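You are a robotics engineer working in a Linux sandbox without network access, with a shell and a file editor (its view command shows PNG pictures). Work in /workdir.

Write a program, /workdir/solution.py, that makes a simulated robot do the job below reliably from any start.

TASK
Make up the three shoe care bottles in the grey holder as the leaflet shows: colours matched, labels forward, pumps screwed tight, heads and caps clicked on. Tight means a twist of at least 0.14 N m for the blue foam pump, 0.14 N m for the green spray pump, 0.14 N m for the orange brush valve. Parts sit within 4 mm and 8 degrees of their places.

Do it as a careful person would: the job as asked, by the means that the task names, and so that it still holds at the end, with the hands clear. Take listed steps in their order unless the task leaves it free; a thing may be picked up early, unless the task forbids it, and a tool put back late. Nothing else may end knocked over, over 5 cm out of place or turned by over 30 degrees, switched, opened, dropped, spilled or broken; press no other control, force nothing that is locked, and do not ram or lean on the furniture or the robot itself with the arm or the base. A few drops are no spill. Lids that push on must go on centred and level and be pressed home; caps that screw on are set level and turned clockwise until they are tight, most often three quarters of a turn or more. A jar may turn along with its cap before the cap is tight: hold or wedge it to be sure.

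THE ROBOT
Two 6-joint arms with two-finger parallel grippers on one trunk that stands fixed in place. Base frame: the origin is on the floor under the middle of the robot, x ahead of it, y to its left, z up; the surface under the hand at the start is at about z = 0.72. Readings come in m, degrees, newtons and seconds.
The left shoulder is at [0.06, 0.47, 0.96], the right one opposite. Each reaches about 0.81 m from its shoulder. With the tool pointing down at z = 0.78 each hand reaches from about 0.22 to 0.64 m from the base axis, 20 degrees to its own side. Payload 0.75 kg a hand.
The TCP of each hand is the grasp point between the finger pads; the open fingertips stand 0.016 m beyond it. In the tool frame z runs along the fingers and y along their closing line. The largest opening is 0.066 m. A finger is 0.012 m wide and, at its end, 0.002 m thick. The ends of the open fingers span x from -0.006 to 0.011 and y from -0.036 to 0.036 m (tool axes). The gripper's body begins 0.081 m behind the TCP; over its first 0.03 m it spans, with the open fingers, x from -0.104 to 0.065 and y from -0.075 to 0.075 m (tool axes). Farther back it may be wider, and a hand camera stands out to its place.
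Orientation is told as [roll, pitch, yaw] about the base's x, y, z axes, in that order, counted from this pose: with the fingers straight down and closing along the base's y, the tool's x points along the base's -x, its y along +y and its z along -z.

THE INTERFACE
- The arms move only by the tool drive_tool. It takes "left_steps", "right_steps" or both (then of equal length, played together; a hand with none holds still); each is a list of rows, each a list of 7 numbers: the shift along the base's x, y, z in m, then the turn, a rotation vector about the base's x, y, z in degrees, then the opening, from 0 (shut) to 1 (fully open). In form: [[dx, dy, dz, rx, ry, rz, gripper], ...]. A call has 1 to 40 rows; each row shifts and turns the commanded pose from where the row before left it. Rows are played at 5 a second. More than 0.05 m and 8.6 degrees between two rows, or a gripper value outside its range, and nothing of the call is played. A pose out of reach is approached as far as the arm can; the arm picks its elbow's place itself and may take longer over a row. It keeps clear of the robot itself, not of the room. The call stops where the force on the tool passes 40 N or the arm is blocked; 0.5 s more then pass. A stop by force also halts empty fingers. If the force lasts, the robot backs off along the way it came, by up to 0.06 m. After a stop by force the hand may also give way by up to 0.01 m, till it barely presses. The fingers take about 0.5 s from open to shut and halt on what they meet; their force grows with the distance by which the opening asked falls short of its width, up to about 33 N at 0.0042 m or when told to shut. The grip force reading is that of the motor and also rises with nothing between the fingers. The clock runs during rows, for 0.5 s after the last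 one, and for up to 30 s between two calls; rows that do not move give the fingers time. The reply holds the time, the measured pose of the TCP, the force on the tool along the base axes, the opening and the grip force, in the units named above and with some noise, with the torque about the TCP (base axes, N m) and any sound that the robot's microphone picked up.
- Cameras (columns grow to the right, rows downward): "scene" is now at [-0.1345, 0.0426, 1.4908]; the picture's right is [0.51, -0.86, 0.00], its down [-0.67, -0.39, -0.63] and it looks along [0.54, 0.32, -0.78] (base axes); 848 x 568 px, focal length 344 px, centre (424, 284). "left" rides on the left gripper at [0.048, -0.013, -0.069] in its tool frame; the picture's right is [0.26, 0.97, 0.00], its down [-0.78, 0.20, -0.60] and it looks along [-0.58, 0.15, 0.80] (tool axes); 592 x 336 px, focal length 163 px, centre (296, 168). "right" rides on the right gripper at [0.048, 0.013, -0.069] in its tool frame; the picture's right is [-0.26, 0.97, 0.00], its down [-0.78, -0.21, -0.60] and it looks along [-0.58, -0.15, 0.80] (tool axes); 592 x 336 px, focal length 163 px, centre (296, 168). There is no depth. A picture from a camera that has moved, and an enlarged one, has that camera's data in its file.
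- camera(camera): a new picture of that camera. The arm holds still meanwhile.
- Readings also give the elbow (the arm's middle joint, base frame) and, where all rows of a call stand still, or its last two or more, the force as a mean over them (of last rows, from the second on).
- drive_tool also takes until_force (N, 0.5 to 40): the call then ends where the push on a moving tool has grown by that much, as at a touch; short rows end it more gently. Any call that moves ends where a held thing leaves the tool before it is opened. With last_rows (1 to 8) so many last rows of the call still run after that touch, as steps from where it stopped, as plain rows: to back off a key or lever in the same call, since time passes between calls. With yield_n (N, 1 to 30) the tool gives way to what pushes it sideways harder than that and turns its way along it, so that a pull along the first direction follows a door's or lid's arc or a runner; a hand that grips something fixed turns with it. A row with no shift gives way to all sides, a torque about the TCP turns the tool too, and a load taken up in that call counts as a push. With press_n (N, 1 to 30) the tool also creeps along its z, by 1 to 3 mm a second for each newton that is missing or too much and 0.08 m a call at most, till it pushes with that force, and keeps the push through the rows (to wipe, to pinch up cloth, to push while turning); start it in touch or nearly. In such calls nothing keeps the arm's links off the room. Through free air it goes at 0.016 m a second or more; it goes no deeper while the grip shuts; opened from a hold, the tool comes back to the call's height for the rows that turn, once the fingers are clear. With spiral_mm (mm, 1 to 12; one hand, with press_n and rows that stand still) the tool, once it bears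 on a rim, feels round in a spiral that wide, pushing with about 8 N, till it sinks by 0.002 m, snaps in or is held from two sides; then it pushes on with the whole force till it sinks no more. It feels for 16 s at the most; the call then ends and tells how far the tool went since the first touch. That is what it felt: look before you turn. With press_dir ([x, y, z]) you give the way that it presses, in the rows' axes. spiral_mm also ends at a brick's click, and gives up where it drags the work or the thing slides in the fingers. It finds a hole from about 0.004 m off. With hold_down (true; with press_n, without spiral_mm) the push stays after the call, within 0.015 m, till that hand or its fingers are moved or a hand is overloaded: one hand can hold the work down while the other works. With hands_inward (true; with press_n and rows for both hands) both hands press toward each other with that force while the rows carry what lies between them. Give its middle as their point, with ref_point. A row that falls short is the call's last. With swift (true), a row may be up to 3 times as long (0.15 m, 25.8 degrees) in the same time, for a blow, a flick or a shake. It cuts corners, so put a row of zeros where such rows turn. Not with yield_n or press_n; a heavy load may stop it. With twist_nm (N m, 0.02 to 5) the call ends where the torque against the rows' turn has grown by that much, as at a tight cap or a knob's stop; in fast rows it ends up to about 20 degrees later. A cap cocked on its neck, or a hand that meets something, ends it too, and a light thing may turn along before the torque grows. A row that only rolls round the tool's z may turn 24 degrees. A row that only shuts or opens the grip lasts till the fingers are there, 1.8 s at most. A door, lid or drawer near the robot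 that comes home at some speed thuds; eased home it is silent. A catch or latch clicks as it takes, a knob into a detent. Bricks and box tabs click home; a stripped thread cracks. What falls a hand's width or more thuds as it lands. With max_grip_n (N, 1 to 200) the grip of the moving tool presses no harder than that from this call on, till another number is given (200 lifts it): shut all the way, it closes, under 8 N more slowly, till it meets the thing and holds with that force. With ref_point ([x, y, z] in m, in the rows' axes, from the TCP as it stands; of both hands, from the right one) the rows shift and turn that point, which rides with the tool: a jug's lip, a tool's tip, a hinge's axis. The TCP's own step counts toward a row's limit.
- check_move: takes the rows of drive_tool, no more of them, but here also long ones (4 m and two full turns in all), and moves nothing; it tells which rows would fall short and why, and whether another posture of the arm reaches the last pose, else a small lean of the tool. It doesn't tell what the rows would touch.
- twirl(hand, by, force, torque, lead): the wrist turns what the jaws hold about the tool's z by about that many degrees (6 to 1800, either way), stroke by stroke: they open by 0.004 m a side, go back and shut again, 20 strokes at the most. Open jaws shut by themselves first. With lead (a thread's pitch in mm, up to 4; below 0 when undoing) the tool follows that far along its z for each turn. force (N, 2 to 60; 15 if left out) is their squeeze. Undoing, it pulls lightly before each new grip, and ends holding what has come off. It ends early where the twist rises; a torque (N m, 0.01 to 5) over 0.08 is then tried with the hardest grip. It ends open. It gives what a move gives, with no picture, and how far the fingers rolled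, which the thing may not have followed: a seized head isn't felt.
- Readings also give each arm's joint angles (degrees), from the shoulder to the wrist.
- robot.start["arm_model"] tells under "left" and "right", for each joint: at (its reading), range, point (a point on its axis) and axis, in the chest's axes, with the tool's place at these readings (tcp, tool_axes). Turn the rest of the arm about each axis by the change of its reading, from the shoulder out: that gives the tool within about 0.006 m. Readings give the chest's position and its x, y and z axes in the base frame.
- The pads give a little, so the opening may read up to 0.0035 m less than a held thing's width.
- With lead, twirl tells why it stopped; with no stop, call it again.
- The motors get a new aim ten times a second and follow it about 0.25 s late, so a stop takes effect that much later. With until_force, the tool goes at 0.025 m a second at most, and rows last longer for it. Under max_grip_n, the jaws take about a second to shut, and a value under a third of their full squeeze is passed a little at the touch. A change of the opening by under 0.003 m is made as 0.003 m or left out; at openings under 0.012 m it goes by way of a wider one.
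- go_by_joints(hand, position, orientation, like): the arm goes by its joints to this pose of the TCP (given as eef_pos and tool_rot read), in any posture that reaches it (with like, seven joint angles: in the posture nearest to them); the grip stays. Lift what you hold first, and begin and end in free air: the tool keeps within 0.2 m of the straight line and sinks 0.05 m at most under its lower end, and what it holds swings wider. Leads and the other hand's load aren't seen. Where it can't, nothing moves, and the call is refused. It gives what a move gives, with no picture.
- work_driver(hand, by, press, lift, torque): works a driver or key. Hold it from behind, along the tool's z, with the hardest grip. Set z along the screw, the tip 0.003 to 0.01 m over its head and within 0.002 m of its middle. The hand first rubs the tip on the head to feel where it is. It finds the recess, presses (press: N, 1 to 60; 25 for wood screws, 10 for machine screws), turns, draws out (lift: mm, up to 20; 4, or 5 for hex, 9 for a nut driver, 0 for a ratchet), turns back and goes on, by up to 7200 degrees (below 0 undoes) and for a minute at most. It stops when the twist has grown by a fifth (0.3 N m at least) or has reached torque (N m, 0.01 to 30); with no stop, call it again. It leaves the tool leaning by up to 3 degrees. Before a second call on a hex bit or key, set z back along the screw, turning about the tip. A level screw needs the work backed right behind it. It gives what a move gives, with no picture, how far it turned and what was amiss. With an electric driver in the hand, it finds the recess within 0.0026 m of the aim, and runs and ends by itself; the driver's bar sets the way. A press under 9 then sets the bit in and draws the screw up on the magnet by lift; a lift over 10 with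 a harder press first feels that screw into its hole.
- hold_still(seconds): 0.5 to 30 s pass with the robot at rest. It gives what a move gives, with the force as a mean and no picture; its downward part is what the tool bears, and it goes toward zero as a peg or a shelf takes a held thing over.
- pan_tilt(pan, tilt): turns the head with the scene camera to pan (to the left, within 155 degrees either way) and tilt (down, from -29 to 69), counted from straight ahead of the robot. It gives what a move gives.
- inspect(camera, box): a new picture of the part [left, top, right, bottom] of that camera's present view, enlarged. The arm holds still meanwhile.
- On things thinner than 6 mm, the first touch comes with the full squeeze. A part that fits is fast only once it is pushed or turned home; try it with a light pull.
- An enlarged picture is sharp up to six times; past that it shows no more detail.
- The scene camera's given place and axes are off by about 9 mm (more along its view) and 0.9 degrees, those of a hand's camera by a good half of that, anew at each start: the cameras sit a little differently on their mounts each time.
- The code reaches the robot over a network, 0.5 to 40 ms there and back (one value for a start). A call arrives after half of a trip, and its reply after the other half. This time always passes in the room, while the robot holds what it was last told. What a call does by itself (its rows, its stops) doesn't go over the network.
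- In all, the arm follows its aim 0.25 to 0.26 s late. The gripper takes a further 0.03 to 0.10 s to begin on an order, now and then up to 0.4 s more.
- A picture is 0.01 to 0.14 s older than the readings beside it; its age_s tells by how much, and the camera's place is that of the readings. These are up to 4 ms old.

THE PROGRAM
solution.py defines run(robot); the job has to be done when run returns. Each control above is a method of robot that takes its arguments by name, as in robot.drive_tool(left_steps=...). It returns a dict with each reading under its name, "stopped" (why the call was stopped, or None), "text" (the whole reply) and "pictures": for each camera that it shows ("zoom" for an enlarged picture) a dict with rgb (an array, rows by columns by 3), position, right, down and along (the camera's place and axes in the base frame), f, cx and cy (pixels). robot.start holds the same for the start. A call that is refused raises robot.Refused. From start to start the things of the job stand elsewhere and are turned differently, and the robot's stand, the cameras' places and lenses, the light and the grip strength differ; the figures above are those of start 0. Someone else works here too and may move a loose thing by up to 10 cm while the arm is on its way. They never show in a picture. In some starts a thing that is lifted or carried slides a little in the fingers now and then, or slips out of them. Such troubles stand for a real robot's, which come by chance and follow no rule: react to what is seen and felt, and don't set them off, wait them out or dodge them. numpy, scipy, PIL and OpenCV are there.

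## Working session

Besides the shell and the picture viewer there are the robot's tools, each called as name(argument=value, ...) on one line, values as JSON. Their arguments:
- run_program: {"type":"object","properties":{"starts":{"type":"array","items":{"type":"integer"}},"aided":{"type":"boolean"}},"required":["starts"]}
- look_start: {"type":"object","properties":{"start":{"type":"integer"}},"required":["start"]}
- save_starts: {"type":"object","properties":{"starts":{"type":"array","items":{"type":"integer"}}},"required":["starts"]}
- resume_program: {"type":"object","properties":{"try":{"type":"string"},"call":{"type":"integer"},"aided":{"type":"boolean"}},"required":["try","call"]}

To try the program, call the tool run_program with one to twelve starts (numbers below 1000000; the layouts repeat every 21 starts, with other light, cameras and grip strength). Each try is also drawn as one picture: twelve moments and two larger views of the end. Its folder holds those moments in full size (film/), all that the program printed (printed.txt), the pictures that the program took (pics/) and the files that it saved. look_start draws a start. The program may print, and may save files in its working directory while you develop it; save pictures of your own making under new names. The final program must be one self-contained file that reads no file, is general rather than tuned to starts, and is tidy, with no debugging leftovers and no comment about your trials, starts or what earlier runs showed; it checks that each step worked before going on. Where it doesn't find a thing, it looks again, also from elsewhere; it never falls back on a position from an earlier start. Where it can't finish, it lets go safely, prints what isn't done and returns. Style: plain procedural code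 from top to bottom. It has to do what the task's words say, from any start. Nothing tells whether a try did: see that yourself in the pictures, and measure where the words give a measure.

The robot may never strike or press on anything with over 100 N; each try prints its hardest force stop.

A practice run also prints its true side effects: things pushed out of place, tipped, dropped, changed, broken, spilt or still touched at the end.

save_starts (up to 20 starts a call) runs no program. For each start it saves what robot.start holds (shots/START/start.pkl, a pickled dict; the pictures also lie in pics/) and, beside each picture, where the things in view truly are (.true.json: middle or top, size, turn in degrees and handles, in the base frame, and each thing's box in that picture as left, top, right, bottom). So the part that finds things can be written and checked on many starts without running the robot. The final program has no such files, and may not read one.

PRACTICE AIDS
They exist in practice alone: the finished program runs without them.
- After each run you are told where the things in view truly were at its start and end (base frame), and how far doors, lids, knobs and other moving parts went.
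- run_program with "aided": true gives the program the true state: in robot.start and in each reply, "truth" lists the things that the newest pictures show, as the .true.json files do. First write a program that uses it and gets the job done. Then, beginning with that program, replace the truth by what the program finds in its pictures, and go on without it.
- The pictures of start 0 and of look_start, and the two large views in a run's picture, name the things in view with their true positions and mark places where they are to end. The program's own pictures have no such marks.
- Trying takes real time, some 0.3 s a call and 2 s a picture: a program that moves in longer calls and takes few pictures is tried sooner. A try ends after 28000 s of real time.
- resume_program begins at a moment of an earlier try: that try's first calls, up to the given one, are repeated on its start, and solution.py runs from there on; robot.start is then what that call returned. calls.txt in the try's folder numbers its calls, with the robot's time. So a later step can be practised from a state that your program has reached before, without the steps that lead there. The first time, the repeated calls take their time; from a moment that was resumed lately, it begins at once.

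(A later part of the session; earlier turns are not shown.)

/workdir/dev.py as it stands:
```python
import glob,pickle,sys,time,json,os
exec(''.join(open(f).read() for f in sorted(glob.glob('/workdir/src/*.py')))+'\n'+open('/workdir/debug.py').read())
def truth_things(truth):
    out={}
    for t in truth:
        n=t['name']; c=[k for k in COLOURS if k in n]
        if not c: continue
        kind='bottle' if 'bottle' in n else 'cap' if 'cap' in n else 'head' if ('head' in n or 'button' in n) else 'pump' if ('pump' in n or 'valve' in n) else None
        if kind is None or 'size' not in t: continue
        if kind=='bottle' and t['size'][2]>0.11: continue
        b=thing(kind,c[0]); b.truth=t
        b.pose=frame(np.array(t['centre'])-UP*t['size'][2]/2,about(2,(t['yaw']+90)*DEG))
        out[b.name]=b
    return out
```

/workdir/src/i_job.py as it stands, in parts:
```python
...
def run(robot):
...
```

```bash
cd /workdir; cat src/i_job.py src/g_move.py
```

```text
# ---------------------------------------------------------------- the job

def set_aside(cell, arm):
    """Puts what a hand still holds down at a free spot."""
    plan = plan_set_down(cell, arm.load, arm, arm.in_hand, arm.width + 1.5 * MM)
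    if not np.isfinite(plan.cost):
        raise Trouble(f"there is no place for the {arm.load.name}")
    put_down(cell, plan)


def retire_both(cell):
    """Takes both arms out of the way, the higher hand first unless the other is in its way."""
    first, second = sorted(cell.arms, key=lambda arm: -arm.tool[2, 3])
    if plan_path(cell, first, rest_joints(first), first.opening, persist=False) is None:
        first, second = second, first
    retire(cell, first)
    retire(cell, second)


def front_label_shows(cell, bottle, views):
    """False if the views show the front of a bottle in the holder to be bare."""
    seen, white = sum(label_evidence(bottle, view, obstacles(cell, bottle)) for view in views)[0]
    log("front label", bottle.name, seen, white)  #DBG
    return seen < 8 or white > 0.3 * seen


def take_stock(cell):
    """Frees the hands and looks the bench over; finds anew whatever is not where it was."""
    for arm in cell.arms:
        if arm.load is not None:
            set_aside(cell, arm)
    retire_both(cell)
    for part in cell.parts:
        part.pose = seat_of(cell, part, part.proud) if part.fitted else part.pose
    views = bench_views(cell)
    if not refine(cell, views):
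        raise Trouble("the bench could not be made out")
    for part in cell.parts:
        if part.pose is None or (part.expected > 20 and part.share < 0.3):
            print(f"Looking for the {part.name} again.")
            part.pose, part.fitted, part.labelled = None, False, False
        elif part.kind == "bottle" and part.fitted and not front_label_shows(cell, part, views):
            part.fitted = part.labelled = False
    search_for(cell, cell.parts, views)
    read_labels(cell, views)
    for part in cell.parts:
        if not part.fitted:
            judge(cell, part)
    compare(cell, "stock")  #DBG


def make_move(cell):
    """Fastens the part that rests on its seat, or else moves the next part."""
    resting = next((part for part in cell.parts if part.seated and not part.fitted), None)
    part, plan = (resting, None) if resting else next_move(cell)
    try:
        if resting:
            (screw_tight if part.kind == "pump" else press_again)(cell, part)
        elif plan:
            log("PLAN", part.name, plan.arm.name, "cost %.1f" % plan.cost, "final" if plan.final else "relay", "pinch" * (plan.lift is not None), "w", plan.width / MM, "lean", round(np.arccos(-(part.pose @ plan.hold)[2, 2]) / DEG), round(np.arccos(-plan.tool[2, 2]) / DEG), "t", cell.reply["time"])  #DBG
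            take(cell, plan)
            (fit_part if plan.final else put_down)(cell, plan)
        else:
            look_closer(cell, part)
            raise Trouble("there is no way to take the " + part.name)
    except Trouble:
        part.troubles += 1
        raise


def work(cell):
    """Makes move after move, taking stock in between, till all is done or nothing helps."""
    setbacks = 0
    for _ in range(70):
        try:
            take_stock(cell)
            checkpoint(cell, "stock")  #DBG
            if all(part.fitted for part in cell.parts):
                return
            make_move(cell)
            setbacks = 0
        except Trouble as trouble:
            print(f"Setback: {trouble}.")
            log("TROUBLE", trouble)  #DBG
            setbacks += 1
            if setbacks > 7:
                return


def wind_up(cell):
    """Lowers what is still held till it stands, lets go, and takes the arms away."""
    for arm in cell.arms:
        if arm.load is not None:
            drop = carry(arm.load.pose, arm.load.skin)[:, 2].min() - TABLE_Z
            move_straight(cell, arm, shifted(arm.tool, -(drop + 2 * MM) * UP), free=False, until_force=12)
            let_go(cell, arm)
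    retire_both(cell)


def run(robot):
    cell = make_cell(robot)
    for stage in ((survey, work), (wind_up,)):
        try:
            for step in stage:
                step(cell)
        except (Trouble, robot.Refused) as trouble:
            print(f"Stopped: {trouble}.")
    undone = [part.name for part in cell.parts if not part.fitted]
    print("Not done: " + ", ".join(undone) + "." if undone else "All three bottles are made up.")
    log("END", undone, cell.reply["time"])  #DBG


# ---------------------------------------------------------------- getting about and surveying

def travel(cell, arm, goal, opening=None, alone=True):
    """Takes an arm to joint angles by a clear path; alone, it first sends the other arm out of its way."""
    if alone and np.abs(other_arm(cell, arm).q - rest_joints(other_arm(cell, arm))).max() > 6 * DEG:
        retire(cell, other_arm(cell, arm))
    opening = arm.opening if opening is None else opening
    for _ in range(3):
        miss = twist_between(links(arm, arm.q).tool, links(arm, goal).tool)
        if np.linalg.norm(miss[:3]) < 12 * MM and np.linalg.norm(miss[3:]) < 4 * DEG and opening == arm.opening:
            return
        path = plan_path(cell, arm, goal, arm.width if arm.load is not None else opening)
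        if path is None:
            raise Trouble("no clear path")
        arm.opening = opening
        stopped = follow(cell, arm, path)
        if stopped and stopped != FELL_SHORT:
            raise Trouble(stopped)
    raise Trouble(FELL_SHORT)


def retire(cell, arm):
    travel(cell, arm, rest_joints(arm), alone=False)


def bench_views(cell):
    """Enlarged views from the head of all the places where parts may be."""
    return [take_view(cell, None, carry(cell.holder.pose, corners((x, y, 0.035), (0.11, 0.16, 0.035))))
            for x in (-0.14, 0.06) for y in (0.26, -0.02, -0.3)]


def viewpoint(cell, points, normals):
    """The arm and joint angles, well above everything, from which a hand's camera sees most of the points."""
    options, bodies = [], obstacles(cell)
    for arm in cell.arms:
        draw, count = cell.random.uniform, 3000
        places = points[cell.random.integers(len(points), size=count)] * (1, 1, 0) + draw((-0.2, -0.2, 0.87), (0.15, 0.2, 0.95), (count, 3))
        tools = tool_pose(places, draw(-np.pi, np.pi, count), draw(0, 50 * DEG, count), draw(-np.pi, np.pi, count))
        q = joints_to_reach(arm, tools)
        cameras = tools @ true_mount(arm)
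        local = carry(inverse(cameras), points)
        sights = cameras[:, None, :3, 3] - points
        framed = np.all(np.abs(local[..., :2]) * arm.lens.f < 0.42 * arm.lens.size * local[..., 2:], axis=-1)
        worth = framed * np.clip(np.sum(sights * normals, -1) / np.sum(sights ** 2, -1) - 1, 0, 1.5)
        toll = 0.03 * np.abs(q - arm.q).max(1) + 0.1 * (np.abs(arm.q - rest_joints(arm)).max() < 6 * DEG)
        order = np.argsort(-worth.sum(1) * (1 - toll) * (posture_room(arm, q) > 6 * DEG))[:60]
        order = order[(posture_room(arm, q[order]) > 6 * DEG) & (hand_clearance(arm, tools[order], FULL_OPENING, bodies, 0.825) > 0.9 * FAR)]
        for k in order[:20]:
            lens = Record(**{**vars(arm.lens), "pose": cameras[k], "screens": [finger_body(tools[k], FULL_OPENING)]})
            options.append((worth[k] @ clear_sight(lens, points, bodies) * (1 - toll[k]), arm, q[k]))
    if not options:
        raise Trouble("no place to look from")
    return max(options, key=lambda option: option[0])[1:]


def look_from_above(cell, points, normals):
    """Views of the points from a hand, brought to a good place for it."""
    arm, goal = viewpoint(cell, points, normals)
    travel(cell, arm, goal, FULL_OPENING)
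    views = [take_view(cell, arm)]
    seen = clear_sight(views[0], points, obstacles(cell))
    if seen.any():
        views.append(take_view(cell, arm, np.vstack([corners(point, 0.03) for point in points[seen]])))
    return views if refine(cell, views) else []


def calibrate_arm(cell, arm):
    """Measures where the hand and its camera truly are, from views of the bench."""
    y = arm.side * np.clip(arm.side * cell.holder.pose[1, 3] + 0.12, 0.1, 0.4)
    poses = [tool_pose((0.33, y, 0.97), -0.3 * arm.side, 0.1), tool_pose((0.38, y - 0.06 * arm.side, 0.93), -0.9 * arm.side, 0.4),
             tool_pose((0.3, y, 0.93), 0.3 * arm.side, 0.2), tool_pose((0.36, y + 0.08 * arm.side, 0.95), -0.6 * arm.side, 0.3)]
    mounted, fitted = False, 0
    for pose in poses:
        travel(cell, arm, joints_to_reach(arm, pose), FULL_OPENING)
        view = take_view(cell, arm)
        if not mounted:
            mounted = calibrate_mount(arm, view)
            view.pose = arm.tool @ true_mount(arm)
        fitted += mounted and refine(cell, [view])
        if fitted == 2:
            return
    raise Trouble(f"the {arm.name} hand's camera could not be calibrated")


def search_for(cell, parts, views):
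    """Looks for the parts in the views, then with the hands wherever the table has not been seen."""
    table = carry(cell.holder.pose, np.mgrid[-0.21:0.14:0.02, -0.44:0.28:0.02, 0.012:1].reshape(3, -1).T)
    table = table[clearance(table[:, None], [cell.holder, cell.rack] + cell.bench, floor=0) > 5 * MM]
    unseen = table
    for attempt in range(12):
        for part in parts:
            if part.pose is None:
                seats = [seat_of(cell, part, above * MM) for above in (0, 4, 8)] if part.handled else []
                find(cell, part, views, part.handled or attempt > 5, seats)
        if all(part.pose is not None for part in parts):
            return
        for view in views:
            unseen = unseen[~clear_sight(view, unseen, obstacles(cell)) | (np.linalg.norm(unseen - view.pose[:3, 3], axis=1) > (0.35 if view.arm else 2))]
        unseen = unseen if len(unseen) > 2 else table
        views = look_from_above(cell, unseen, UP)
    raise Trouble("not found: " + ", ".join(part.name for part in parts if part.pose is None))


def read_labels(cell, views):
    """Turns each bottle's pose so that its -x face is the labelled one, looking round them as needed."""
    counts = {bottle: np.zeros((4, 2)) for bottle in cell.parts if bottle.kind == "bottle" and not bottle.labelled}
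    for _ in range(8):
        points, normals = [], []
        for bottle in list(counts):
            counts[bottle] += sum(label_evidence(bottle, view, obstacles(cell, bottle)) for view in views)
            seen, white = counts[bottle].T
            labelled, bare = (white >= 6) & (white > 0.6 * seen), (seen >= 10) & (white < 0.15 * seen)
            log("label", bottle.name, counts[bottle].astype(int).tolist())  #DBG
            if labelled.sum() == 1 or bare.sum() == 3:
                face = labelled.argmax() if labelled.sum() == 1 else bare.argmin()
                bottle.pose, bottle.labelled = bottle.pose @ frame(axes=about(2, face * np.pi / 2)), True
                del counts[bottle]
                continue
            for face in bottle.pose @ frame(axes=about(2, np.flatnonzero(~bare | bare.all()) * np.pi / 2)):
                points += list(carry(face, np.array([(-22, -8, 25), (-22, 8, 25), (-22, 0, 70)]) * MM))
                normals += [-face[:3, 0]] * 3
        if not counts:
            return
        views = look_from_above(cell, np.array(points), np.array(normals))
    raise Trouble("the labels could not be made out")


def survey(cell):
    """Finds the holder and the parts, and calibrates the cameras and arms against them."""
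    for arm in cell.arms:
        goal = rest_joints(arm)
        follow(cell, arm, arm.q + np.outer(eased(int(np.abs(goal - arm.q).max() / (3.5 * DEG)) + 3), goal - arm.q))
    for pan in (6, 18, -8):
        cell.robot.pan_tilt(pan=pan, tilt=52)
        picture = cell.robot.camera(camera="scene")["pictures"]["scene"]
        cell.lens = lens_of(picture)
        if find_holder(cell, view_from(cell, None, picture)):
            views = bench_views(cell)
            if calibrate_scene(cell, views):
                break
    else:
        raise Trouble("the holder was not found")
    cell.bench = bench(cell.holder) + [cell.deck]
    for part in sorted(cell.parts, key=lambda part: ("bottle", "cap", "pump", "head").index(part.kind)):
        find(cell, part, views)
    refine(cell, views)
    for arm in cell.arms[::-1]:
        calibrate_arm(cell, arm)
    cell.deck.pose = motion(np.mean([arm.state[BASE] for arm in cell.arms], axis=0), BASE_PIVOT)
    search_for(cell, cell.parts, views)
    read_labels(cell, views)


def make_cell(robot):
    robot = Spy(robot)  #DBG
    arms = [make_arm(robot.start, "left", 1), make_arm(robot.start, "right", -1)]
    parts = [thing(kind, colour) for kind in KINDS for colour in COLOURS]
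    for arm in arms:
        arm.skin = hand_skin(arm.side)
    for part in parts:
        part.grips, part.skin = grips_of(part, arms[0]), skin(part.solids, 5 * MM)
        part.failed, part.troubles, part.proud = [], 0, 0.0
        part.labelled = part.handled = part.seated = part.fastened = False
    deck = thing("deck", pose=frame(), solids=[block((-100, -620, 500), (172, 620, 826))])
    cell = Record(robot=robot, arms=arms, holder=thing("holder"), rack=thing("rack"), deck=deck, bench=[], parts=parts,
                  snapped=False, random=np.random.default_rng(0))
    take_readings(cell, robot.start)
    return cell
```

```bash
cd /workdir; cat src/a_base.py src/d_arms.py
```

```text
"""Makes up the three shoe care bottles in the grey holder, in the leaflet's order."""
import itertools

import cv2
import numpy as np
from scipy.spatial import ConvexHull
from scipy.spatial.transform import Rotation

MM = 0.001
DEG = np.pi / 180
UP = np.array([0.0, 0.0, 1.0])
TABLE_Z = 0.72
COLOURS = ("blue", "green", "orange")
KINDS = ("bottle", "pump", "head", "cap")


class Record:
    """A plain set of named fields."""

    def __init__(self, **fields):
        vars(self).update(fields)


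class Trouble(Exception):
    """A step did not work."""


# ---------------------------------------------------------------- poses

def unit(v):
    return v / np.maximum(np.linalg.norm(v, axis=-1, keepdims=True), 1e-12)


def turn(vector):
    """Rotation matrix of a rotation vector."""
    return cv2.Rodrigues(np.asarray(vector, float))[0]


def turn_vector(matrix):
    return Rotation.from_matrix(matrix).as_rotvec()


def about(axis, angles):
    """Rotation matrices about the x (0), y (1) or z (2) axis."""
    angles = np.asarray(angles, float)
    i, j = (axis + 1) % 3, (axis + 2) % 3
    matrix = np.zeros(angles.shape + (3, 3))
    matrix[..., axis, axis] = 1
    matrix[..., i, i] = matrix[..., j, j] = np.cos(angles)
    matrix[..., j, i] = np.sin(angles)
    matrix[..., i, j] = -np.sin(angles)
    return matrix


def frame(position=(0, 0, 0), axes=np.eye(3)):
    """A pose, or a stack of poses, as 4 x 4 matrices."""
    position, axes = np.asarray(position, float), np.asarray(axes, float)
    pose = np.zeros(np.broadcast_shapes(position.shape[:-1], axes.shape[:-2]) + (4, 4))
    pose[..., :3, :3], pose[..., :3, 3], pose[..., 3, 3] = axes, position, 1
    return pose


def inverse(pose):
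    axes = np.swapaxes(pose[..., :3, :3], -1, -2)
    return frame(-(axes @ pose[..., :3, 3:])[..., 0], axes)


def carry(pose, points):
    """Points given in a pose's own axes, in the axes in which the pose is given."""
    points = np.asarray(points, float)
    if points.ndim == 1:
        return pose[..., :3, :3] @ points + pose[..., :3, 3]
    return points @ np.swapaxes(pose[..., :3, :3], -1, -2) + pose[..., None, :3, 3]


def motion(twist, pivot):
    """The motion that turns about the pivot by twist[3:] and shifts it by twist[:3]."""
    axes = turn(twist[3:])
    return frame(pivot + twist[:3] - axes @ pivot, axes)


def twist_between(start, end):
    return np.r_[end[:3, 3] - start[:3, 3], turn_vector(end[:3, :3] @ start[:3, :3].T)]


def shifted(pose, shift):
    return frame(pose[..., :3, 3] + shift, pose[..., :3, :3])


def angle_between(a, b):
    return np.arccos(np.clip(np.sum(unit(a) * unit(b), axis=-1), -1, 1))


def swing(a, b):
    """The least rotation that takes direction a to direction b."""
    return turn(unit(np.cross(a, b) + [1e-9, 0, 0]) * angle_between(a, b))


def heading(direction):
    return np.arctan2(direction[..., 1], direction[..., 0])


def wrap(angle):
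    return (angle + np.pi) % (2 * np.pi) - np.pi



# ---------------------------------------------------------------- the arms
# Joint angles are waist, shoulder, elbow, forearm roll, wrist pitch and wrist roll. "Read" poses
# are those that the motors report; "true" ones have the calibration applied.

UPPER_ARM, FOREARM, HAND_LENGTH, ELBOW_BEND = np.hypot(0.3, 0.06), 0.3, 0.2, np.arctan2(0.06, 0.3)
WRIST_TO_TOOL = np.array([[0, 0, 1.0], [0, 1, 0], [-1, 0, 0]])
JOINT_LOW = np.array([-110, -90, 36, -160, 14, -165]) * DEG
JOINT_HIGH = np.array([110, 66, 165, 160, 120, 165]) * DEG
STIFFNESS = np.array([43, 265, 227, 10, 37, 10.0])
SAG = np.array([0, 0.177, 0.17, 0.72, 0.47, 0]) * DEG
FRICTION = np.array([0.24, 0.15, 0.33, 0.083, 0.11, 0.22]) * DEG
LOAD_FRICTION = np.array([0, 0.085, 0, 0.08, 0, 0]) * DEG
JERK = np.array([0.08, 0.12, 0.17, 0.13, 0.2, 0.15]) * DEG
FULL_OPENING = 0.066
THIN = 5 * MM
FELL_SHORT = "the arm fell short"

# The calibration: joint zeros, joint flex per N m, the arm's base, the camera's mount, a local rest.
ZEROS, FLEX, BASE, MOUNT, LOCAL = (slice(k, k + 6) for k in range(0, 30, 6))
BASE_PIVOT = np.array([0.45, 0, TABLE_Z])
CALIBRATION_SIGMA = np.r_[np.full(6, 2.0 * DEG), np.array([0, 0.15, 0.6, 0.6, 0.8, 0]) * DEG,
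                          np.array([14, 14, 3]) * MM, np.array([0.15, 0.15, 1.2]) * DEG,
                          np.full(3, 6 * MM), np.full(3, 0.45 * DEG), np.full(3, 1.0 * MM), np.full(3, 0.25 * DEG)]


def read_tool(reply, name):
    roll, pitch, yaw = np.array(reply[name + "_tool_rot"]) * DEG
    return frame(reply[name + "_eef_pos"], about(2, yaw) @ about(1, pitch) @ about(0, roll) @ np.diag([-1.0, 1, -1]))


def make_arm(start, name, side):
    lens = lens_of(start["pictures"][name])
    arm = Record(name=name, side=side, shoulder=np.array([0.06, 0.47 * side, 0.96]), lens=lens,
                 mount=inverse(read_tool(start, name)) @ lens.pose, looked_from=np.zeros(6),
                 state=np.zeros(30), spread=np.diag(CALIBRATION_SIGMA ** 2 + 1e-14),
                 opening=FULL_OPENING, load=None, in_hand=None, grip_width=0.0)
    arm.q = joints_for(arm, read_tool(start, name))
    lose_aim(arm)
    return arm


def other_arm(cell, arm):
    return cell.arms[arm is cell.arms[0]]


def links(arm, q):
    """The tool's read pose, with each joint's place and axis, at joint angles q."""
    waist = about(2, q[..., 0])
    elbow = arm.shoulder + (waist @ about(1, q[..., 1] + ELBOW_BEND))[..., 2] * UPPER_ARM
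    forearm = waist @ about(1, q[..., 1] + q[..., 2] - np.pi / 2)
    wrist = elbow + forearm[..., 0] * FOREARM
    rolled = forearm @ about(0, q[..., 3])
    hand = rolled @ about(1, q[..., 4])
    shoulder = arm.shoulder + 0 * elbow
    return Record(tool=frame(wrist + hand[..., 0] * HAND_LENGTH, hand @ about(0, q[..., 5]) @ WRIST_TO_TOOL),
                  places=np.stack([shoulder, shoulder, elbow, wrist, wrist, wrist], -2),
                  axes=np.stack([waist[..., 2], waist[..., 1], waist[..., 1], forearm[..., 0], rolled[..., 1], hand[..., 0]], -2))


def joints_for(arm, tool):
    """The joint angles that give a read pose; the elbow is straight where that is out of reach."""
    wrist = tool[..., :3, 3] - tool[..., :3, 2] * HAND_LENGTH - arm.shoulder
    cosine = (np.sum(wrist ** 2, -1) - UPPER_ARM ** 2 - FOREARM ** 2) / (2 * UPPER_ARM * FOREARM)
    bend = np.arccos(np.clip(cosine, -1, 1))
    lean = (np.arctan2(np.hypot(wrist[..., 0], wrist[..., 1]), wrist[..., 2])
            - np.arctan2(FOREARM * np.sin(bend), UPPER_ARM + FOREARM * np.cos(bend)))
    forearm = about(2, heading(wrist)) @ about(1, lean + bend - np.pi / 2)
    rest = np.swapaxes(forearm, -1, -2) @ tool[..., :3, :3] @ WRIST_TO_TOOL.T
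    return np.stack([heading(wrist), lean - ELBOW_BEND, bend + ELBOW_BEND,
                     np.arctan2(rest[..., 1, 0], -rest[..., 2, 0]), np.arccos(np.clip(rest[..., 0, 0], -1, 1)),
                     np.arctan2(rest[..., 0, 1], rest[..., 0, 2])], -1)


def joint_room(q):
    return np.minimum(q - JOINT_LOW, JOINT_HIGH - q).min(-1)


def joint_loads(chain, point, force):
    """The torques on the joints from a force at a point of the hand."""
    return np.sum(np.cross(point[..., None, :] - chain.places, np.asarray(force)[..., None, :]) * chain.axes, -1)


def weight_loads(arm, q):
    chain = links(arm, q)
    shoulder, elbow, wrist = (chain.places[..., k, :] for k in (0, 2, 3))
    loads = joint_loads(chain, carry(chain.tool, (-0.012, 0, -0.115)), -7.4 * UP)
    loads += joint_loads(chain, (elbow + wrist) / 2, -7.4 * UP) * (np.arange(6) < 3)
    loads += joint_loads(chain, (shoulder + elbow) / 2, -7.8 * UP) * (np.arange(6) < 2)
    if arm.load is not None and arm.load.kind == "bottle":
        loads += joint_loads(chain, chain.tool[..., :3, 3], -1.2 * UP)
    return loads


def true_tool(arm, q, state=None):
    state = arm.state if state is None else state
    tool = links(arm, q + state[ZEROS] + state[FLEX] * weight_loads(arm, q)).tool
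    tool = motion(state[BASE], BASE_PIVOT) @ tool
    return frame(tool[..., :3, 3] + state[LOCAL][:3], turn(state[LOCAL][3:]) @ tool[..., :3, :3])


def true_mount(arm, state=None):
    return motion((arm.state if state is None else state)[MOUNT], arm.mount[:3, 3]) @ arm.mount


def joints_to_reach(arm, tool):
    """The joint readings at which the tool truly has these poses."""
    tool = frame(tool[..., :3, 3] - arm.state[LOCAL][:3], turn(-arm.state[LOCAL][3:]) @ tool[..., :3, :3])
    q = joints_for(arm, inverse(motion(arm.state[BASE], BASE_PIVOT)) @ tool) - arm.state[ZEROS]
    return q - arm.state[FLEX] * weight_loads(arm, q - arm.state[FLEX] * weight_loads(arm, q))


def tool_pose(position, towards=0.0, lean=0.0, roll=0.0):
    """The tool pointing down, leant out towards a heading and rolled about its own axis."""
    return frame(position, about(2, towards) @ about(1, -np.asarray(lean)) @ np.diag([-1.0, 1, -1]) @ about(2, roll))


def take_readings(cell, reply):
    for arm in cell.arms:
        arm.q = joints_for(arm, read_tool(reply, arm.name))
        arm.width = reply[arm.name + "_width"]
        arm.force, arm.torque = np.array(reply[arm.name + "_ft_force"]), np.array(reply[arm.name + "_wrist_torque"])
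        place_hand(arm)
    cell.reply = reply
    cell.snapped |= "snap" in str(reply.get("heard"))


def place_hand(arm):
    arm.tool = true_tool(arm, arm.q)
    if arm.load is not None:
        arm.load.pose = arm.tool @ arm.in_hand


def dead_band(arm, q):
    """The aim that would hold the joints at q without friction, and how far friction lets it stray."""
    loads = weight_loads(arm, q)
    return q - SAG * loads, FRICTION + LOAD_FRICTION * np.abs(loads)


def play(cell, arm, aims, openings=None, **options):
    """Sends joint aims to the arm as rows. Returns why it was stopped, if it was."""
    poses = links(arm, np.vstack([arm.aim, aims])).tool
    openings = np.broadcast_to(arm.opening if openings is None else openings, len(aims))
    rows, reached = [], []
    for start, end, aim, opening in zip(poses, poses[1:], aims, openings):
        twist = twist_between(start, end)
        count = int(max(np.linalg.norm(twist[:3]) / 0.048, np.linalg.norm(twist[3:]) / (8.4 * DEG))) + 1
        rows += [[*map(float, np.r_[twist[:3], twist[3:] / DEG] / count), float(np.clip(opening / FULL_OPENING, 0, 1))]] * count
        reached += [aim] * count
    arm.aim, arm.opening = aims[-1], openings[-1]
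    for first in range(0, len(rows), 40):
        take_readings(cell, cell.robot.drive_tool(**{arm.name + "_steps": rows[first:first + 40]}, **options))
        trace(cell, arm, "play", len(rows), options)  #DBG
        astray = np.abs(arm.q - reached[first:first + 40][-1])[:3].max() > 9 * DEG
        stopped = cell.reply["stopped"] or (FELL_SHORT if astray or "out of reach" in cell.reply["text"] else None)
        if stopped:
            lose_aim(arm)
        check_loads(cell)
        if stopped:
            return stopped
    return None


def check_loads(cell):
    for arm in cell.arms:
        if arm.load is not None and arm.grip_width > THIN and arm.width < 0.3 * arm.grip_width:
            part, arm.load = arm.load, None
            part.pose = None
            raise Trouble(f"the {part.name} slipped out of the fingers")


def lose_aim(arm):
    """At the start and after a stop, the aim is only known to be near the arm."""
    arm.aim, arm.aim_spread = dead_band(arm, arm.q)[0], likely(3, 0.6)


def led_aims(arm, path):
    """Aims that take the joints along a path, leading each by its friction; and the last lead."""
    behind, ways = arm.q, []
    for q in path:
        behind = np.clip(behind, q - 0.03 * DEG, q + 0.03 * DEG)
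        ways.append((q - behind) / (0.03 * DEG))
    middle, band = dead_band(arm, path)
    return middle + band * ways, (band * ways)[-1]


def follow(cell, arm, path, free=True, **options):
    """Takes the joints along a path, and then the aim to the middle of the friction's band, where they do not creep.

    In free air, the joints that moved tell by where they stop where the aim truly is.
    """
    start, path = arm.q, np.atleast_2d(path)
    aims, lead = led_aims(arm, path)
    stopped = play(cell, arm, np.vstack([aims, aims[-1], aims[-1], aims[-1] - lead]), **options)
    log('      err', ((arm.q - path[-1]) / DEG).round(2), 'way', np.sign(lead), tw(twist_between(links(arm, path[-1]).tool, links(arm, arm.q).tool))[:3])  #DBG
    arm.aim_spread = arm.aim_spread + likely(0.2, 0.02)
    band = dead_band(arm, path[-1])[1]
    ways = np.where(np.abs(path - start).max(0) > 2 * DEG, np.trunc(1.01 * lead / band), np.trunc((arm.q - start) / (0.2 * DEG)).clip(-1, 1))
    if free and not stopped and ways.any():
        correct_aim(arm, arm.q + ways * band - lead - path[-1], ways != 0)
    return stopped


def correct_aim(arm, misses, telling):
    """Takes the misses of some joints into the aim, whose error is a shift along the base's axes and a turn about the tool's."""
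    chain = links(arm, arm.q)
    rates = np.linalg.inv(np.c_[np.cross(chain.axes, chain.tool[:3, 3] - chain.places), chain.axes @ chain.tool[:3, :3]].T)
    seen, misses, noise = rates[telling], misses[telling], np.diag(JERK[telling] ** 2)
    expected = seen @ arm.aim_spread @ seen.T
    oddness = misses @ np.linalg.solve(expected + noise, misses) / len(misses)
    gain = arm.aim_spread @ seen.T @ np.linalg.inv(expected + noise * max(1, oddness / 2))
    arm.aim, arm.aim_spread = arm.aim + rates @ gain @ misses, arm.aim_spread - gain @ seen @ arm.aim_spread


def eased(count):
    """Fractions of a way that start and end slowly."""
    rate = np.minimum(np.minimum(np.arange(1, count + 1), 0.8 * np.arange(count, 0, -1) - 0.4), 3)
    return np.cumsum(rate) / rate.sum()


def line(start, end, step=0.01):
    """Poses along the straight way between two poses, about a step apart."""
    twist = twist_between(start, end)
    count = int(max(np.linalg.norm(twist[:3]) / step, np.linalg.norm(twist[3:]) / (5 * DEG))) + 2
    return np.array([motion(twist * part, start[:3, 3]) @ start for part in eased(count)])


def settle(cell, arm, goal, point, within, height_weight=0.7, tries=10):
    """Corrects the tool till a point that rides with it is about where the goal puts it. Returns whether it is.

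    Each joint moves in small jerks, so a correction uses only those that it needs.
    """
    weights = np.array([1, 1, height_weight, 0.02, 0.02, 0.02])
    for tried in itertools.count():
        chain, place = links(arm, arm.q), carry(arm.tool, point)
        miss = np.r_[carry(goal, point) - place, twist_between(arm.tool, goal)[3:]] * weights
        there = np.linalg.norm(miss) < within * (1 + 0.12 * tried)
        if there or tried == tries:
            log("    settled", there, tried, round(np.linalg.norm(miss) / MM, 1))  #DBG
            return there
        rates = (np.c_[np.cross(chain.axes, carry(chain.tool, point) - chain.places), chain.axes] * weights).T
        options = []
        for used in list(itertools.product((0, 1), repeat=6))[1:]:
            step = np.linalg.solve((rates * used).T @ (rates * used) + 1e-4 * np.eye(6), (rates * used).T @ miss)
            options.append((np.sum((miss - rates @ step) ** 2) + 0.5 * np.sum((rates * JERK * used) ** 2) + 2e-3 * step @ step, step))
        if follow(cell, arm, arm.q + min(options, key=lambda option: option[0])[1]):
            return False


def move_straight(cell, arm, goal, step=0.01, **options):
    return follow(cell, arm, joints_to_reach(arm, line(arm.tool, goal, step)), **options)


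def set_opening(cell, arm, opening, **options):
    play(cell, arm, np.tile(arm.aim, (4, 1)), opening, **options)
```

```bash
cd /workdir; export OMP_NUM_THREADS=1; cat build.py; cat debug.py; free -m; nproc; ls -la runs/025_start6 | head -20; du -sh runs
```

```text
import glob,sys,re
final='final' in sys.argv
src=''.join(open(f).read() for f in sorted(glob.glob('/workdir/src/*.py')))
if final:
    src=''.join(l for l in src.splitlines(True) if '#DBG' not in l)
else:
    src+='\n\n'+open('/workdir/debug.py').read()
    for a in sys.argv[1:]: src+='\n\n'+open(a).read()
open('/workdir/solution.py','w').write(src); print(len(src.splitlines()),'lines')
import pickle, time as _time
np.set_printoptions(precision=2, suppress=True, linewidth=170, formatter={'float': lambda v: '%g' % round(v, 2)})
_LOG = []
def log(*a):
    if not _LOG: _LOG.append(open('log.txt', 'w', buffering=1))
    print(*a, file=_LOG[0])
def tw(t): return np.r_[t[:3] / MM, t[3:] / DEG].round(1)
KNOWN = ('time:', 'chest ', 'head pan') + tuple(a + '_' + b for a in ('left', 'right') for b in ('eef_pos', 'tool_rot', 'ft_force', 'wrist_torque', 'width', 'grasp_force', 'joint angles', 'elbow', 'mean force')) + ('left joints allow', 'right joints allow')
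def trace(cell, arm, what, n, options):
    r = cell.reply
    extra = [l for l in r['text'].splitlines() if not l.startswith(KNOWN + ('stopped in', 'stops so far')) and l.strip()]
    log(f"  #{cell.robot.n} {r['time']:6.1f} {arm.name[0]} {n:2d}", (arm.tool[:3, 3] / MM).round(1), 'w%.1f' % (arm.width / MM), 'g', r[arm.name + '_grasp_force'], 'F', arm.force, 'T', arm.torque, options or '', r['stopped'] or '', *extra)
class Spy:
    def __init__(self, robot, n=0): self.robot, self.n, self.start, self.Refused, self.moves = robot, n, robot.start, robot.Refused, []
    def __getattr__(self, name):
        def call(**k):
            r = getattr(self.robot, name)(**k); self.n += 1
            if name == 'drive_tool':
                with open('moves.pkl', 'ab') as f: pickle.dump((self.n, k, {a: b for a, b in r.items() if a not in ('truth', 'pictures')}), f)
            return r
        return call
import sys, types
_m = types.ModuleType('recmod'); _m.Record = Record; Record.__module__ = 'recmod'; sys.modules['recmod'] = _m
def checkpoint(cell, name=''):
    spy = cell.robot; cell.robot = None
    pickle.dump(cell, open(f'cp{spy.n}.pkl', 'wb')); cell.robot = spy; log('CHECKPOINT', spy.n, name)
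def restore(robot, run, n):
    cell = pickle.load(open(f'/workdir/runs/{run}/cp{n}.pkl', 'rb')); cell.robot = Spy(robot, n); return cell
def overlay(view, bodies, others=[], k=1, reach=1.5):
    im = cv2.resize(view.rgb, None, fx=k, fy=k, interpolation=cv2.INTER_CUBIC)[..., ::-1].copy()
    e = edge_residuals(view, bodies, others, reach)
    for p, m, s in zip(e.pixels, e.miss, e.scale):
        col = (255, 0, 255) if np.isnan(m) else (0, 255, 255) if abs(m) < max(1.25, .8 * s) else (0, 0, 255)
        x, y = np.round((p + .5) * k - .5).astype(int); im[max(y, 0):y + 2, max(x, 0):x + 2] = col
    return im
def grid(ims, cols, path='/workdir/v/a.png'):
    h = max(i.shape[0] for i in ims); w = max(i.shape[1] for i in ims); o = []
    for i in ims:
        c = np.zeros((h, w, 3), 'uint8'); c[:i.shape[0], :i.shape[1]] = i; o.append(c)
    while len(o) % cols: o.append(np.zeros_like(o[0]))
    cv2.imwrite(path, np.vstack([np.hstack(o[i:i + cols]) for i in range(0, len(o), cols)]))
def short(b): return (b.colour[0] if b.colour else '') + b.kind[0].upper() + ('o' if b.kind == 'holder' else '')
def note_fit(cell, views, shown, result, hands, head, movers):
    cell.fits = getattr(cell, 'fits', 0) + 1
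    big = [f"{short(m.members[0])}{tw(m.twist)}" for m in movers if np.abs(tw(m.twist)).max() > 0.7]
    log(f"FIT {cell.fits}", *[f"{a.name[0]}{tw(h.twist)}" for a, h in hands.items()], 's%s' % tw(head.twist) if head.members else '', ' '.join(f"{short(b)}:{int(a)}/{int(n)}" for b, a, n in zip(shown, result.agreed, result.expected) if n > 0), *big)
    if getattr(cell, 'draw', True): grid([overlay(v, shown) for v in views], 2 if len(views) < 5 else 3, f'fit{cell.fits:03d}.jpg')
def note_guess(cell, part, own, result, k):
    log('  guess', part.name, 'view', k, (core(part) / MM).round(0), part.pose[:3, 2], 'own %.2f' % own.share[0], 'all %d/%d' % (result.agreed[0], result.expected[0]))
def true_things(cell):
    truth = cell.robot.camera(camera='scene').get('truth') or []; out = {}
    for t in truth:
        n = t['name']; c = [k for k in COLOURS if k in n]
        kind = 'bottle' if 'bottle' in n else 'cap' if 'cap' in n else 'head' if ('head' in n or 'button' in n) else 'pump' if ('pump' in n or 'valve' in n) else None
        if c and kind and 'size' in t and not (kind == 'bottle' and t['size'][2] > 0.11): out[c[0] + ' ' + kind] = t
        if n == 'yellow tray': out['H'] = np.array([t['centre'][0] + .063, t['centre'][1] - .375, .72])
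    return out
def compare(cell, tag='', only=None):
    if 'truth' not in cell.robot.start: return {}
    T = true_things(cell)
    if 'H' in T: cell.H = T['H']
    if not hasattr(cell, 'H'): return T
    out = []
    for p in only or cell.parts:
        t = T.get(p.name)
        if t and p.pose is not None:
            h = hull_points(p); mid = carry(inverse(cell.holder.pose) @ p.pose, (h.max(0) + h.min(0)) / 2)
            e = f"{short(p)}{((mid - (np.array(t['centre']) - cell.H)) / MM).round(1)}"
            if p.kind == 'bottle': e += 'y%.0f' % (wrap(heading((inverse(cell.holder.pose) @ p.pose)[:3, 0]) - (t['yaw'] + 90) * DEG) / DEG)
            if only: e += f" true{((np.array(t['centre']) - cell.H) / MM).round(1)} yaw{t['yaw']} tilt{t['tilt']} mine tilt%.1f" % (np.arccos(p.pose[2, 2]) / DEG)
            out.append(e)
    log('TRUTH', tag, *out); return T
def snap(cell, name, arm=None, points=None):
    v = take_view(cell, arm, points); cv2.imwrite(name + '.jpg', v.rgb[..., ::-1]); return v
               total        used        free      shared  buff/cache   available
Mem:            3984         383        3229          13         618        3601
Swap:              0           0           0
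1
total 105748
drwxr-xr-x  4 agent agent   12288 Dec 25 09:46 .
drwxr-xr-x 47 agent agent    4096 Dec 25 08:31 ..
-rw-r--r--  1 agent agent   30578 Jan  1  1970 calls.txt
-rw-r--r--  1 agent agent 1666504 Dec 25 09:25 cp1009.pkl
-rw-r--r--  1 agent agent 1667052 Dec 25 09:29 cp1083.pkl
-rw-r--r--  1 agent agent 1666580 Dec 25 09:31 cp1102.pkl
-rw-r--r--  1 agent agent 1667055 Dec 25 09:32 cp1135.pkl
-rw-r--r--  1 agent agent 1665238 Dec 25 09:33 cp1156.pkl
-rw-r--r--  1 agent agent 1667060 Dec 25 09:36 cp1237.pkl
-rw-r--r--  1 agent agent 1666616 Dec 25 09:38 cp1257.pkl
-rw-r--r--  1 agent agent 1666911 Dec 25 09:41 cp1321.pkl
-rw-r--r--  1 agent agent 1666658 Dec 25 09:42 cp1343.pkl
-rw-r--r--  1 agent agent 1666765 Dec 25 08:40 cp137.pkl
-rw-r--r--  1 agent agent 1666760 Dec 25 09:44 cp1380.pkl
-rw-r--r--  1 agent agent 1665134 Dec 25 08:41 cp155.pkl
-rw-r--r--  1 agent agent 1667057 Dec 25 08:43 cp186.pkl
-rw-r--r--  1 agent agent 1665101 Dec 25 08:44 cp207.pkl
-rw-r--r--  1 agent agent 1666727 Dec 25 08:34 cp30.pkl
-rw-r--r--  1 agent agent 1667061 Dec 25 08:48 cp320.pkl
3.7G	runs
```

```bash
cd /workdir; export OMP_NUM_THREADS=1; python3 build.py; df -h /workdir | tail -1; cat > rss.py <<'E'
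import resource,subprocess,sys,time
t=time.time(); subprocess.run(sys.argv[1:],stdout=subprocess.DEVNULL); r=resource.getrusage(resource.RUSAGE_CHILDREN); print(r.ru_maxrss/1024,'MB',r.ru_utime,time.time()-t)
E
python3 rss.py python3 mock.py - 4; tail -3 v/m4/log.txt
```

```text
2385 lines
/dev/vda        252G  7.1G   75G   9% /
236.17578125 MB 158.609835 161.31575560569763
  #3039 4018.0 r 37 [260.9 -484.9 1016.5] w45.2 g 0 F [0 0 0] T [0 0 0]  
      err [-0.06 0.25 -0.11 0 -0.14 -0.06] way [-1 -1 1 -1 -1 1] [1.2 -0.4 -0.4]
END ['orange pump', 'blue head', 'green head', 'orange head', 'blue cap', 'green cap', 'orange cap'] 4017.999999999134
```

```bash
cd /workdir; grep -nE "TROUBLE|PLAN|wring|screwed|STROKE|stroke" v/m4/log.txt | head -90; grep -n "screw" mock.py
```

```text
60:PLAN orange pump right cost 11.0 relay  w 4.4 lean 18 10 t 50.70000000000018
107:PLAN blue bottle left cost 0.2 final  w 42.0 lean 20 20 t 112.90000000000086
166:PLAN green bottle left cost 1.8 final  w 42.0 lean 30 30 t 176.49999999999864
230:PLAN orange bottle left cost 3.6 relay  w 42.0 lean 0 0 t 243.6999999999954
279:PLAN orange bottle right cost 0.8 final  w 42.0 lean 40 40 t 298.1999999999931
342:PLAN blue pump right cost 5.1 relay pinch w 12.8 lean 22 21 t 362.3999999999909
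391:PLAN blue pump right cost 1.9 final  w 35.2 lean 42 50 t 431.39999999998787
453:STROKE left 148 129
464:stroke 144 144.0 False False 35.2
473:stroke 144 288.0 False False 35.1
482:stroke 144 432.0 False False 35.1
491:stroke 144 576.0 False False 35.1
500:stroke 140 716.0 True False 35.2
510:wring [0.3 0.3]
511:stroke 8 724.0 True True 35.2
516:screwed True -0.5
524:PLAN green pump right cost 1.5 final  w 35.2 lean 16 70 t 612.300000000004
595:STROKE left 104 70
604:stroke 100 100.0 False False 35.1
611:stroke 100 200.0 False False 35.1
618:stroke 100 300.0 False False 35.1
625:stroke 100 400.0 False False 35.1
632:stroke 100 500.0 False False 35.1
639:stroke 100 600.0 False False 35.1
648:stroke 100 700.0 False False 35.2
655:stroke 16 716.0 True False 35.1
665:wring [0.3 0.3]
666:stroke 8 724.0 True True 35.1
671:screwed True -0.3
679:PLAN orange pump right cost 1.0 final  w 35.2 lean 30 60 t 814.800000000043
743:STROKE right 112 76
752:stroke 108 108.0 False False 35.2
759:stroke 108 216.0 False False 35.2
766:stroke 108 324.0 False False 35.2
773:stroke 108 432.0 False False 35.2
782:stroke 108 540.0 False False 35.1
791:stroke 108 648.0 False False 35.2
798:stroke 68 716.0 True False 35.2
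810:wring [0 0 0 0 0 0]
812:stroke 28 744.0 True False 35.2
824:wring [0 0 0 0 0 0]
826:stroke 28 772.0 True False 35.2
838:wring [0 0 0 0 0 0]
840:stroke 28 800.0 True False 35.1
858:wring [0 0 0 0 0 0]
860:stroke 28 828.0 True False 35.2
872:wring [0 0 0 0 0 0]
874:stroke 28 856.0 True False 35.2
890:wring [0 0 0 0 0 0]
892:stroke 28 884.0 True False 35.2
906:wring [0 0 0 0 0 0]
908:stroke 28 912.0 True False 35.2
922:wring [0 0 0 0 0 0]
924:stroke 28 940.0 True False 35.2
936:wring [0 0 0 0 0 0]
938:stroke 28 968.0 True False 35.2
950:wring [0 0 0 0 0 0]
952:stroke 28 996.0 True False 35.2
964:wring [0 0 0 0 0 0]
966:stroke 28 1024.0 True False 35.2
978:wring [0 0 0 0 0 0]
980:stroke 28 1052.0 True False 35.2
992:wring [0 0 0 0 0 0]
994:stroke 28 1080.0 True False 35.0
1006:wring [0 0 0 0 0 0]
1008:stroke 28 1108.0 True False 35.2
1020:wring [0 0 0 0 0 0]
1022:stroke 28 1136.0 True False 35.2
1038:wring [0 0 0 0 0 0]
1040:stroke 28 1164.0 True False 35.2
1052:wring [0 0 0 0 0 0]
1054:stroke 28 1192.0 True False 35.2
1066:wring [0 0 0 0 0 0]
1068:stroke 28 1220.0 True False 35.2
1080:wring [0 0 0 0 0 0]
1082:stroke 28 1248.0 True False 35.2
1094:wring [0 0 0 0 0 0]
1096:stroke 28 1276.0 True False 35.2
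1110:wring [0 0 0 0 0 0]
1112:stroke 28 1304.0 True False 35.1
1128:wring [0 0 0 0 0 0]
1130:stroke 28 1332.0 True False 35.2
1142:wring [0 0 0 0 0 0]
1144:stroke 28 1360.0 True False 35.2
1151:screwed True -0.5
1152:TROUBLE the orange pump did not screw down tight
1160:STROKE right 104 81
1169:stroke 4 4.0 True False 35.2
1181:wring [0 0 0 0 0 0]
1183:stroke 28 32.0 True False 35.2
14:        for p in s.parts: p.skin=skin(p.solids,4*MM); p.screw=0; p.on=False
68:                g.screw-=twist_between(T0,a.tool)[5]/DEG
69:                if g.screw>=715:
70:                    g.screw=715; a.tz=.3; g.on=True
72:                g.pose=s.seat(g)@frame((0,0,6*MM*(1-g.screw/715)))
```

```bash
cd /workdir; sed -n 40,110p mock.py; sed -n 790,815p v/m4/log.txt
```

```text
                P=carry(b.pose,p.points); items=[(P,col)]
                if p is b.solids[-1 if b.kind=='bottle' else 0]: items+=[(carry(b.pose,m.points),RGB[m.tone]) for m in b.marks if (carry(inverse(b.pose),true[:3,3])-m.points.mean(0))@m.normal>0]
                if b.kind=='bottle' and p is b.solids[0] and carry(inverse(b.pose),true[:3,3])[0]<-.021: items+=[(carry(b.pose,panel(-21,-17,17,z0,z1,'').points),RGB['white']) for z0,z1 in((10,38),(64,76))]
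                todo.append((np.linalg.norm(P.mean(0)-true[:3,3])+.2*(b.kind=='holder')*(P[:,2].max()<.73)+.03*(b.kind=='holder'),items))
        for _,items in sorted(todo,key=lambda t:-t[0]):
            for P,col in items:
                px,d=project(v,P); px=px[d>.012]
                if len(px)>2: cv2.fillConvexPoly(im,cv2.convexHull((np.clip(px,-3e4,3e4)*16).round().astype(np.int32)),col,cv2.LINE_AA,4)
        pic=dict(rgb=im,position=read[:3,3],right=read[:3,0],down=read[:3,1],along=read[:3,2],f=v.f,cx=c[0],cy=c[1]); s.t+=.1
        return dict(pictures={'zoom' if box else camera:pic},text='',stopped=None)
    def seat(s,p):
        par=s.holder if p.kind=='bottle' else next(b for b in s.parts if b.colour==p.colour and b.kind==PARENT[p.kind])
        return par.pose@frame((0,.075*(1-COLOURS.index(p.colour))*(p.kind=='bottle'),SEAT_HEIGHT[p.kind]))
    def drive_tool(s,left_steps=None,right_steps=None,**o):
        a=s.arms[left_steps is None]; rows=np.array(left_steps or right_steps); text=''; stopped=None
        assert len(rows)<=40 and np.linalg.norm(rows[:,:3],axis=1).max()<=.05 and np.linalg.norm(rows[:,3:6],axis=1).max()<=8.6 and 0<=rows[:,6].min() and rows[:,6].max()<=1
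        a.cmd=shifted(a.cmd,s.r.normal(size=3)*.15*MM); noise=s.r.normal(size=3)*.6*MM
        for row in rows:
            s.t+=.2; a.cmd=frame(a.cmd[:3,3]+row[:3],turn(row[3:6]*DEG)@a.cmd[:3,:3]); aim=joints_for(a,shifted(a.cmd,noise)); mid,band=dead_band(a,a.q)
            q0=a.q; q1=np.clip(a.q,aim+a.q-mid-band,aim+a.q-mid+band); p=a.load; T0=a.tool
            for f in np.linspace(0,1,9)[1:] if p else [1]:
                last=a.q; z0=p and p.pose[2,3]; a.q=q0+f*(q1-q0); place_hand(a)
                if p and p.pose[2,3]<z0-1e-5 and p.pose[2,3]<.93:
                    rel=(inverse(s.seat(p))@p.pose)[:3,3]; over=np.hypot(*rel[:2])<.004; rest=0 if p.on else dict(bottle=0,pump=6,head=6,cap=1.4)[p.kind]*MM
                    if over and p.kind in('head','cap') and not p.on and rel[2]<rest and true_tool(a,q0)[2,3]-true_tool(a,q1)[2,3]>4.5*MM: p.on=True; text='snap'; rest=0
                    if carry(p.pose,hull_points(p))[:,2].min()<TABLE_Z-3e-4 or (over and rel[2]<rest-3e-4): a.q=last; place_hand(a); break
            w=row[6]*FULL_OPENING; a.tz=0; g=getattr(a,'turning',None)
            if g is not None:
                g.screw-=twist_between(T0,a.tool)[5]/DEG
                if g.screw>=715:
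                    g.screw=715; a.tz=.3; g.on=True
                    if 'twist_nm' in o: stopped='the torque grew'; a.cmd=links(a,dead_band(a,a.q)[0]).tool; break
                g.pose=s.seat(g)@frame((0,0,6*MM*(1-g.screw/715)))
                if w>a.width+1e-3: a.turning=None
                else: continue
            if p and s.slip(a,p): stopped='left the tool'; a.cmd=links(a,dead_band(a,a.q)[0]).tool; break
            if p and w>a.width+1e-3:
                a.load=None; a.grip=0; rel=(inverse(s.seat(p))@p.pose)
                if np.hypot(*rel[:2,3])<.004 and rel[2,3]<.02: p.pose=s.seat(p)@frame((0,0,6*MM*(p.kind=='pump'))); p.on=p.on or p.kind=='bottle'; p.rests=True
                else: p.pose=come_to_rest(p)
            if a.load is None:
                if w<a.width:
                    for b in sorted(s.parts,key=lambda b:('cap','head','pump','bottle').index(b.kind)):
                        P=carry(inverse(a.tool)@b.pose,b.skin); P=P[(np.abs(P[:,0]-.0032)<.006)&(P[:,2]<.0165)&(P[:,2]>0)&(np.abs(P[:,1])<a.width/2+.001)]
                        if len(P) and np.ptp(P[:,1])>w:
                            w=np.ptp(P[:,1])
                            if b.kind=='pump' and getattr(b,'rests',0): a.turning=b; break
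                            a.load=b; a.grip=33; a.in_hand=gripped(b,inverse(a.tool)@b.pose); place_hand(a); break
                a.width=w
            for b in [s.holder,s.rack]+s.parts+s.bench:
                if b is not a.load and b is not getattr(a,'turning',None) and np.linalg.norm(b.pose[:3,3]-a.tool[:3,3])<.6:
                    c=hand_clearance(a,a.tool[None],a.width,[b],0,0)[0]
                    if c<-.5*MM: s.hits[b.name]=min(s.hits.get(b.name,0),float(round(c/MM,1))); log('MOCK hit',b.name,round(c/MM,1),a.name,a.width)
            s.nudge(a)
        s.t+=.5; return s.reply(stopped,text)
    def slip(s,a,p):
        if 'slip' not in sys.argv or p.pose[2,3]<.76 or s.r.uniform()>.004: return False
        if s.r.uniform()<.6: a.in_hand=motion(np.r_[s.r.normal(size=3)*(3,0,3)*MM,0,s.r.normal()*8*DEG,0],PAD)@a.in_hand; place_hand(a); log('MOCK slide',p.name); return False
        for _ in range(200):
            old=p.pose; p.pose=frame(old[:3,3]+s.r.normal(size=3)*.04,about(2,s.r.uniform(0,7))@about(1,np.pi/2*(s.r.integers(3) if p.kind in('head','cap') else 1 if p.kind=='pump' else 0))); p.pose=come_to_rest(p)
            if p.pose[0,3]>s.holder.pose[0,3]-.2 and clearance(carry(p.pose,p.skin)[None],[b for b in [s.holder,s.rack]+s.parts+s.bench if b is not p],floor=0)[0]>0: break
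            p.pose=old
        a.load=None; a.width=0; log('MOCK drop',p.name,p.pose[:3,3],p.pose[:3,2]); return True
    def nudge(s,a):
        if 'nudge' not in sys.argv or a.load or s.r.uniform()>.02: return
        p=min(s.parts,key=lambda p:np.linalg.norm(core(p)-a.tool[:3,3]))
        if not .07<np.linalg.norm(core(p)-a.tool[:3,3])<.16 or getattr(p,'rests',0) or getattr(p,'moved',0) or not flat_on_table(p): return
        for _ in range(200):
            pose=motion(np.r_[s.r.uniform(-.07,.07,2),0,0,0,s.r.uniform(-1,1)],core(p))@p.pose
            if pose[0,3]>s.holder.pose[0,3]-.19 and clearance(carry(pose,p.skin)[None],[b for b in [s.holder,s.rack,hand_body(a,10)]+s.parts+s.bench if b is not p],floor=0)[0]>.01: p.pose=pose; p.moved=1; log('MOCK nudge',p.name); return
if __name__=='__main__':
  #546  963.7 r 29 [502.5 -37.7 837] w35.2 g 0 F [0 0 0] T [0 0 0] {'twist_nm': 0.2} 
stroke 108 648.0 False False 35.2
  #547  965.0 r  4 [501.7 -37.3 836.9] w45.2 g 0 F [0 0 0] T [0 0 0]  
  #548  969.1 r 18 [504.6 -40.1 838.8] w45.2 g 0 F [0 0 0] T [0 0 0]  
      err [-0.02 0.07 -0.12 -0.01 0.14 -0.01] way [-1 1 -1 1 1 -1] [0 -0.2 -0.2]
    settled True 0 0.4
  #549  970.4 r  4 [504.4 -40.4 837] w35.2 g 0 F [0 0 0] T [0 0 0] {'max_grip_n': 28} 
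  #550  974.3 r 29 [500.8 -38.5 837.9] w35.2 g 0 F [0 0 0] T [0 0 0.3] {'twist_nm': 0.2} the torque grew
stroke 68 716.0 True False 35.2
  #551  975.6 r  4 [500.9 -38.4 838] w45.2 g 0 F [0 0 0] T [0 0 0]  
  #552  978.7 r 13 [504.5 -39.6 837.3] w45.2 g 0 F [0 0 0] T [0 0 0]  
      err [-0 0.13 -0.09 0.1 0.01 -0.06] way [-1 1 -1 1 1 -1] [-0.1 0.3 -0.8]
    settled True 0 0.5
  #553  980.0 r  4 [504.5 -39.6 837.3] w35.2 g 0 F [0 0 0] T [0 0 0.3] {'max_grip_n': 28} 
  #554  981.1 r  3 [504 -40.1 838] w35.2 g 0 F [0 0 0] T [0 0 0]  
  #555  982.2 r  3 [504.6 -39.5 838.9] w35.2 g 0 F [0 0 0] T [0 0 0]  
  #556  983.3 r  3 [503 -41.1 837.6] w35.2 g 0 F [0 0 0] T [0 0 0]  
  #557  984.4 r  3 [504.8 -39.9 837.7] w35.2 g 0 F [0 0 0] T [0 0 0]  
  #558  985.5 r  3 [503.4 -41 839.3] w35.2 g 0 F [0 0 0] T [0 0 0]  
  #559  986.6 r  3 [502.9 -39.7 838.4] w35.2 g 0 F [0 0 0] T [0 0 0]  
wring [0 0 0 0 0 0]
  #560  987.3 r 23 [503.7 -40.8 838.6] w35.2 g 0 F [0 0 0] T [0 0 0.3] {'twist_nm': 0.2} the torque grew
stroke 28 744.0 True False 35.2
  #561  988.6 r  4 [503.7 -40.7 839.3] w45.2 g 0 F [0 0 0] T [0 0 0]  
  #562  990.7 r  8 [504.8 -39.7 838.8] w45.2 g 0 F [0 0 0] T [0 0 0]  
      err [0.03 -0 -0.17 -0.09 0.1 0.19] way [-1 1 -1 1 1 -1] [0.2 0.2 0.9]
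```

```bash
cd /workdir; sed -i 's/if g.screw>=715:/if g.screw>=714.3:/' mock.py; python3 build.py
```

```text
2385 lines
```

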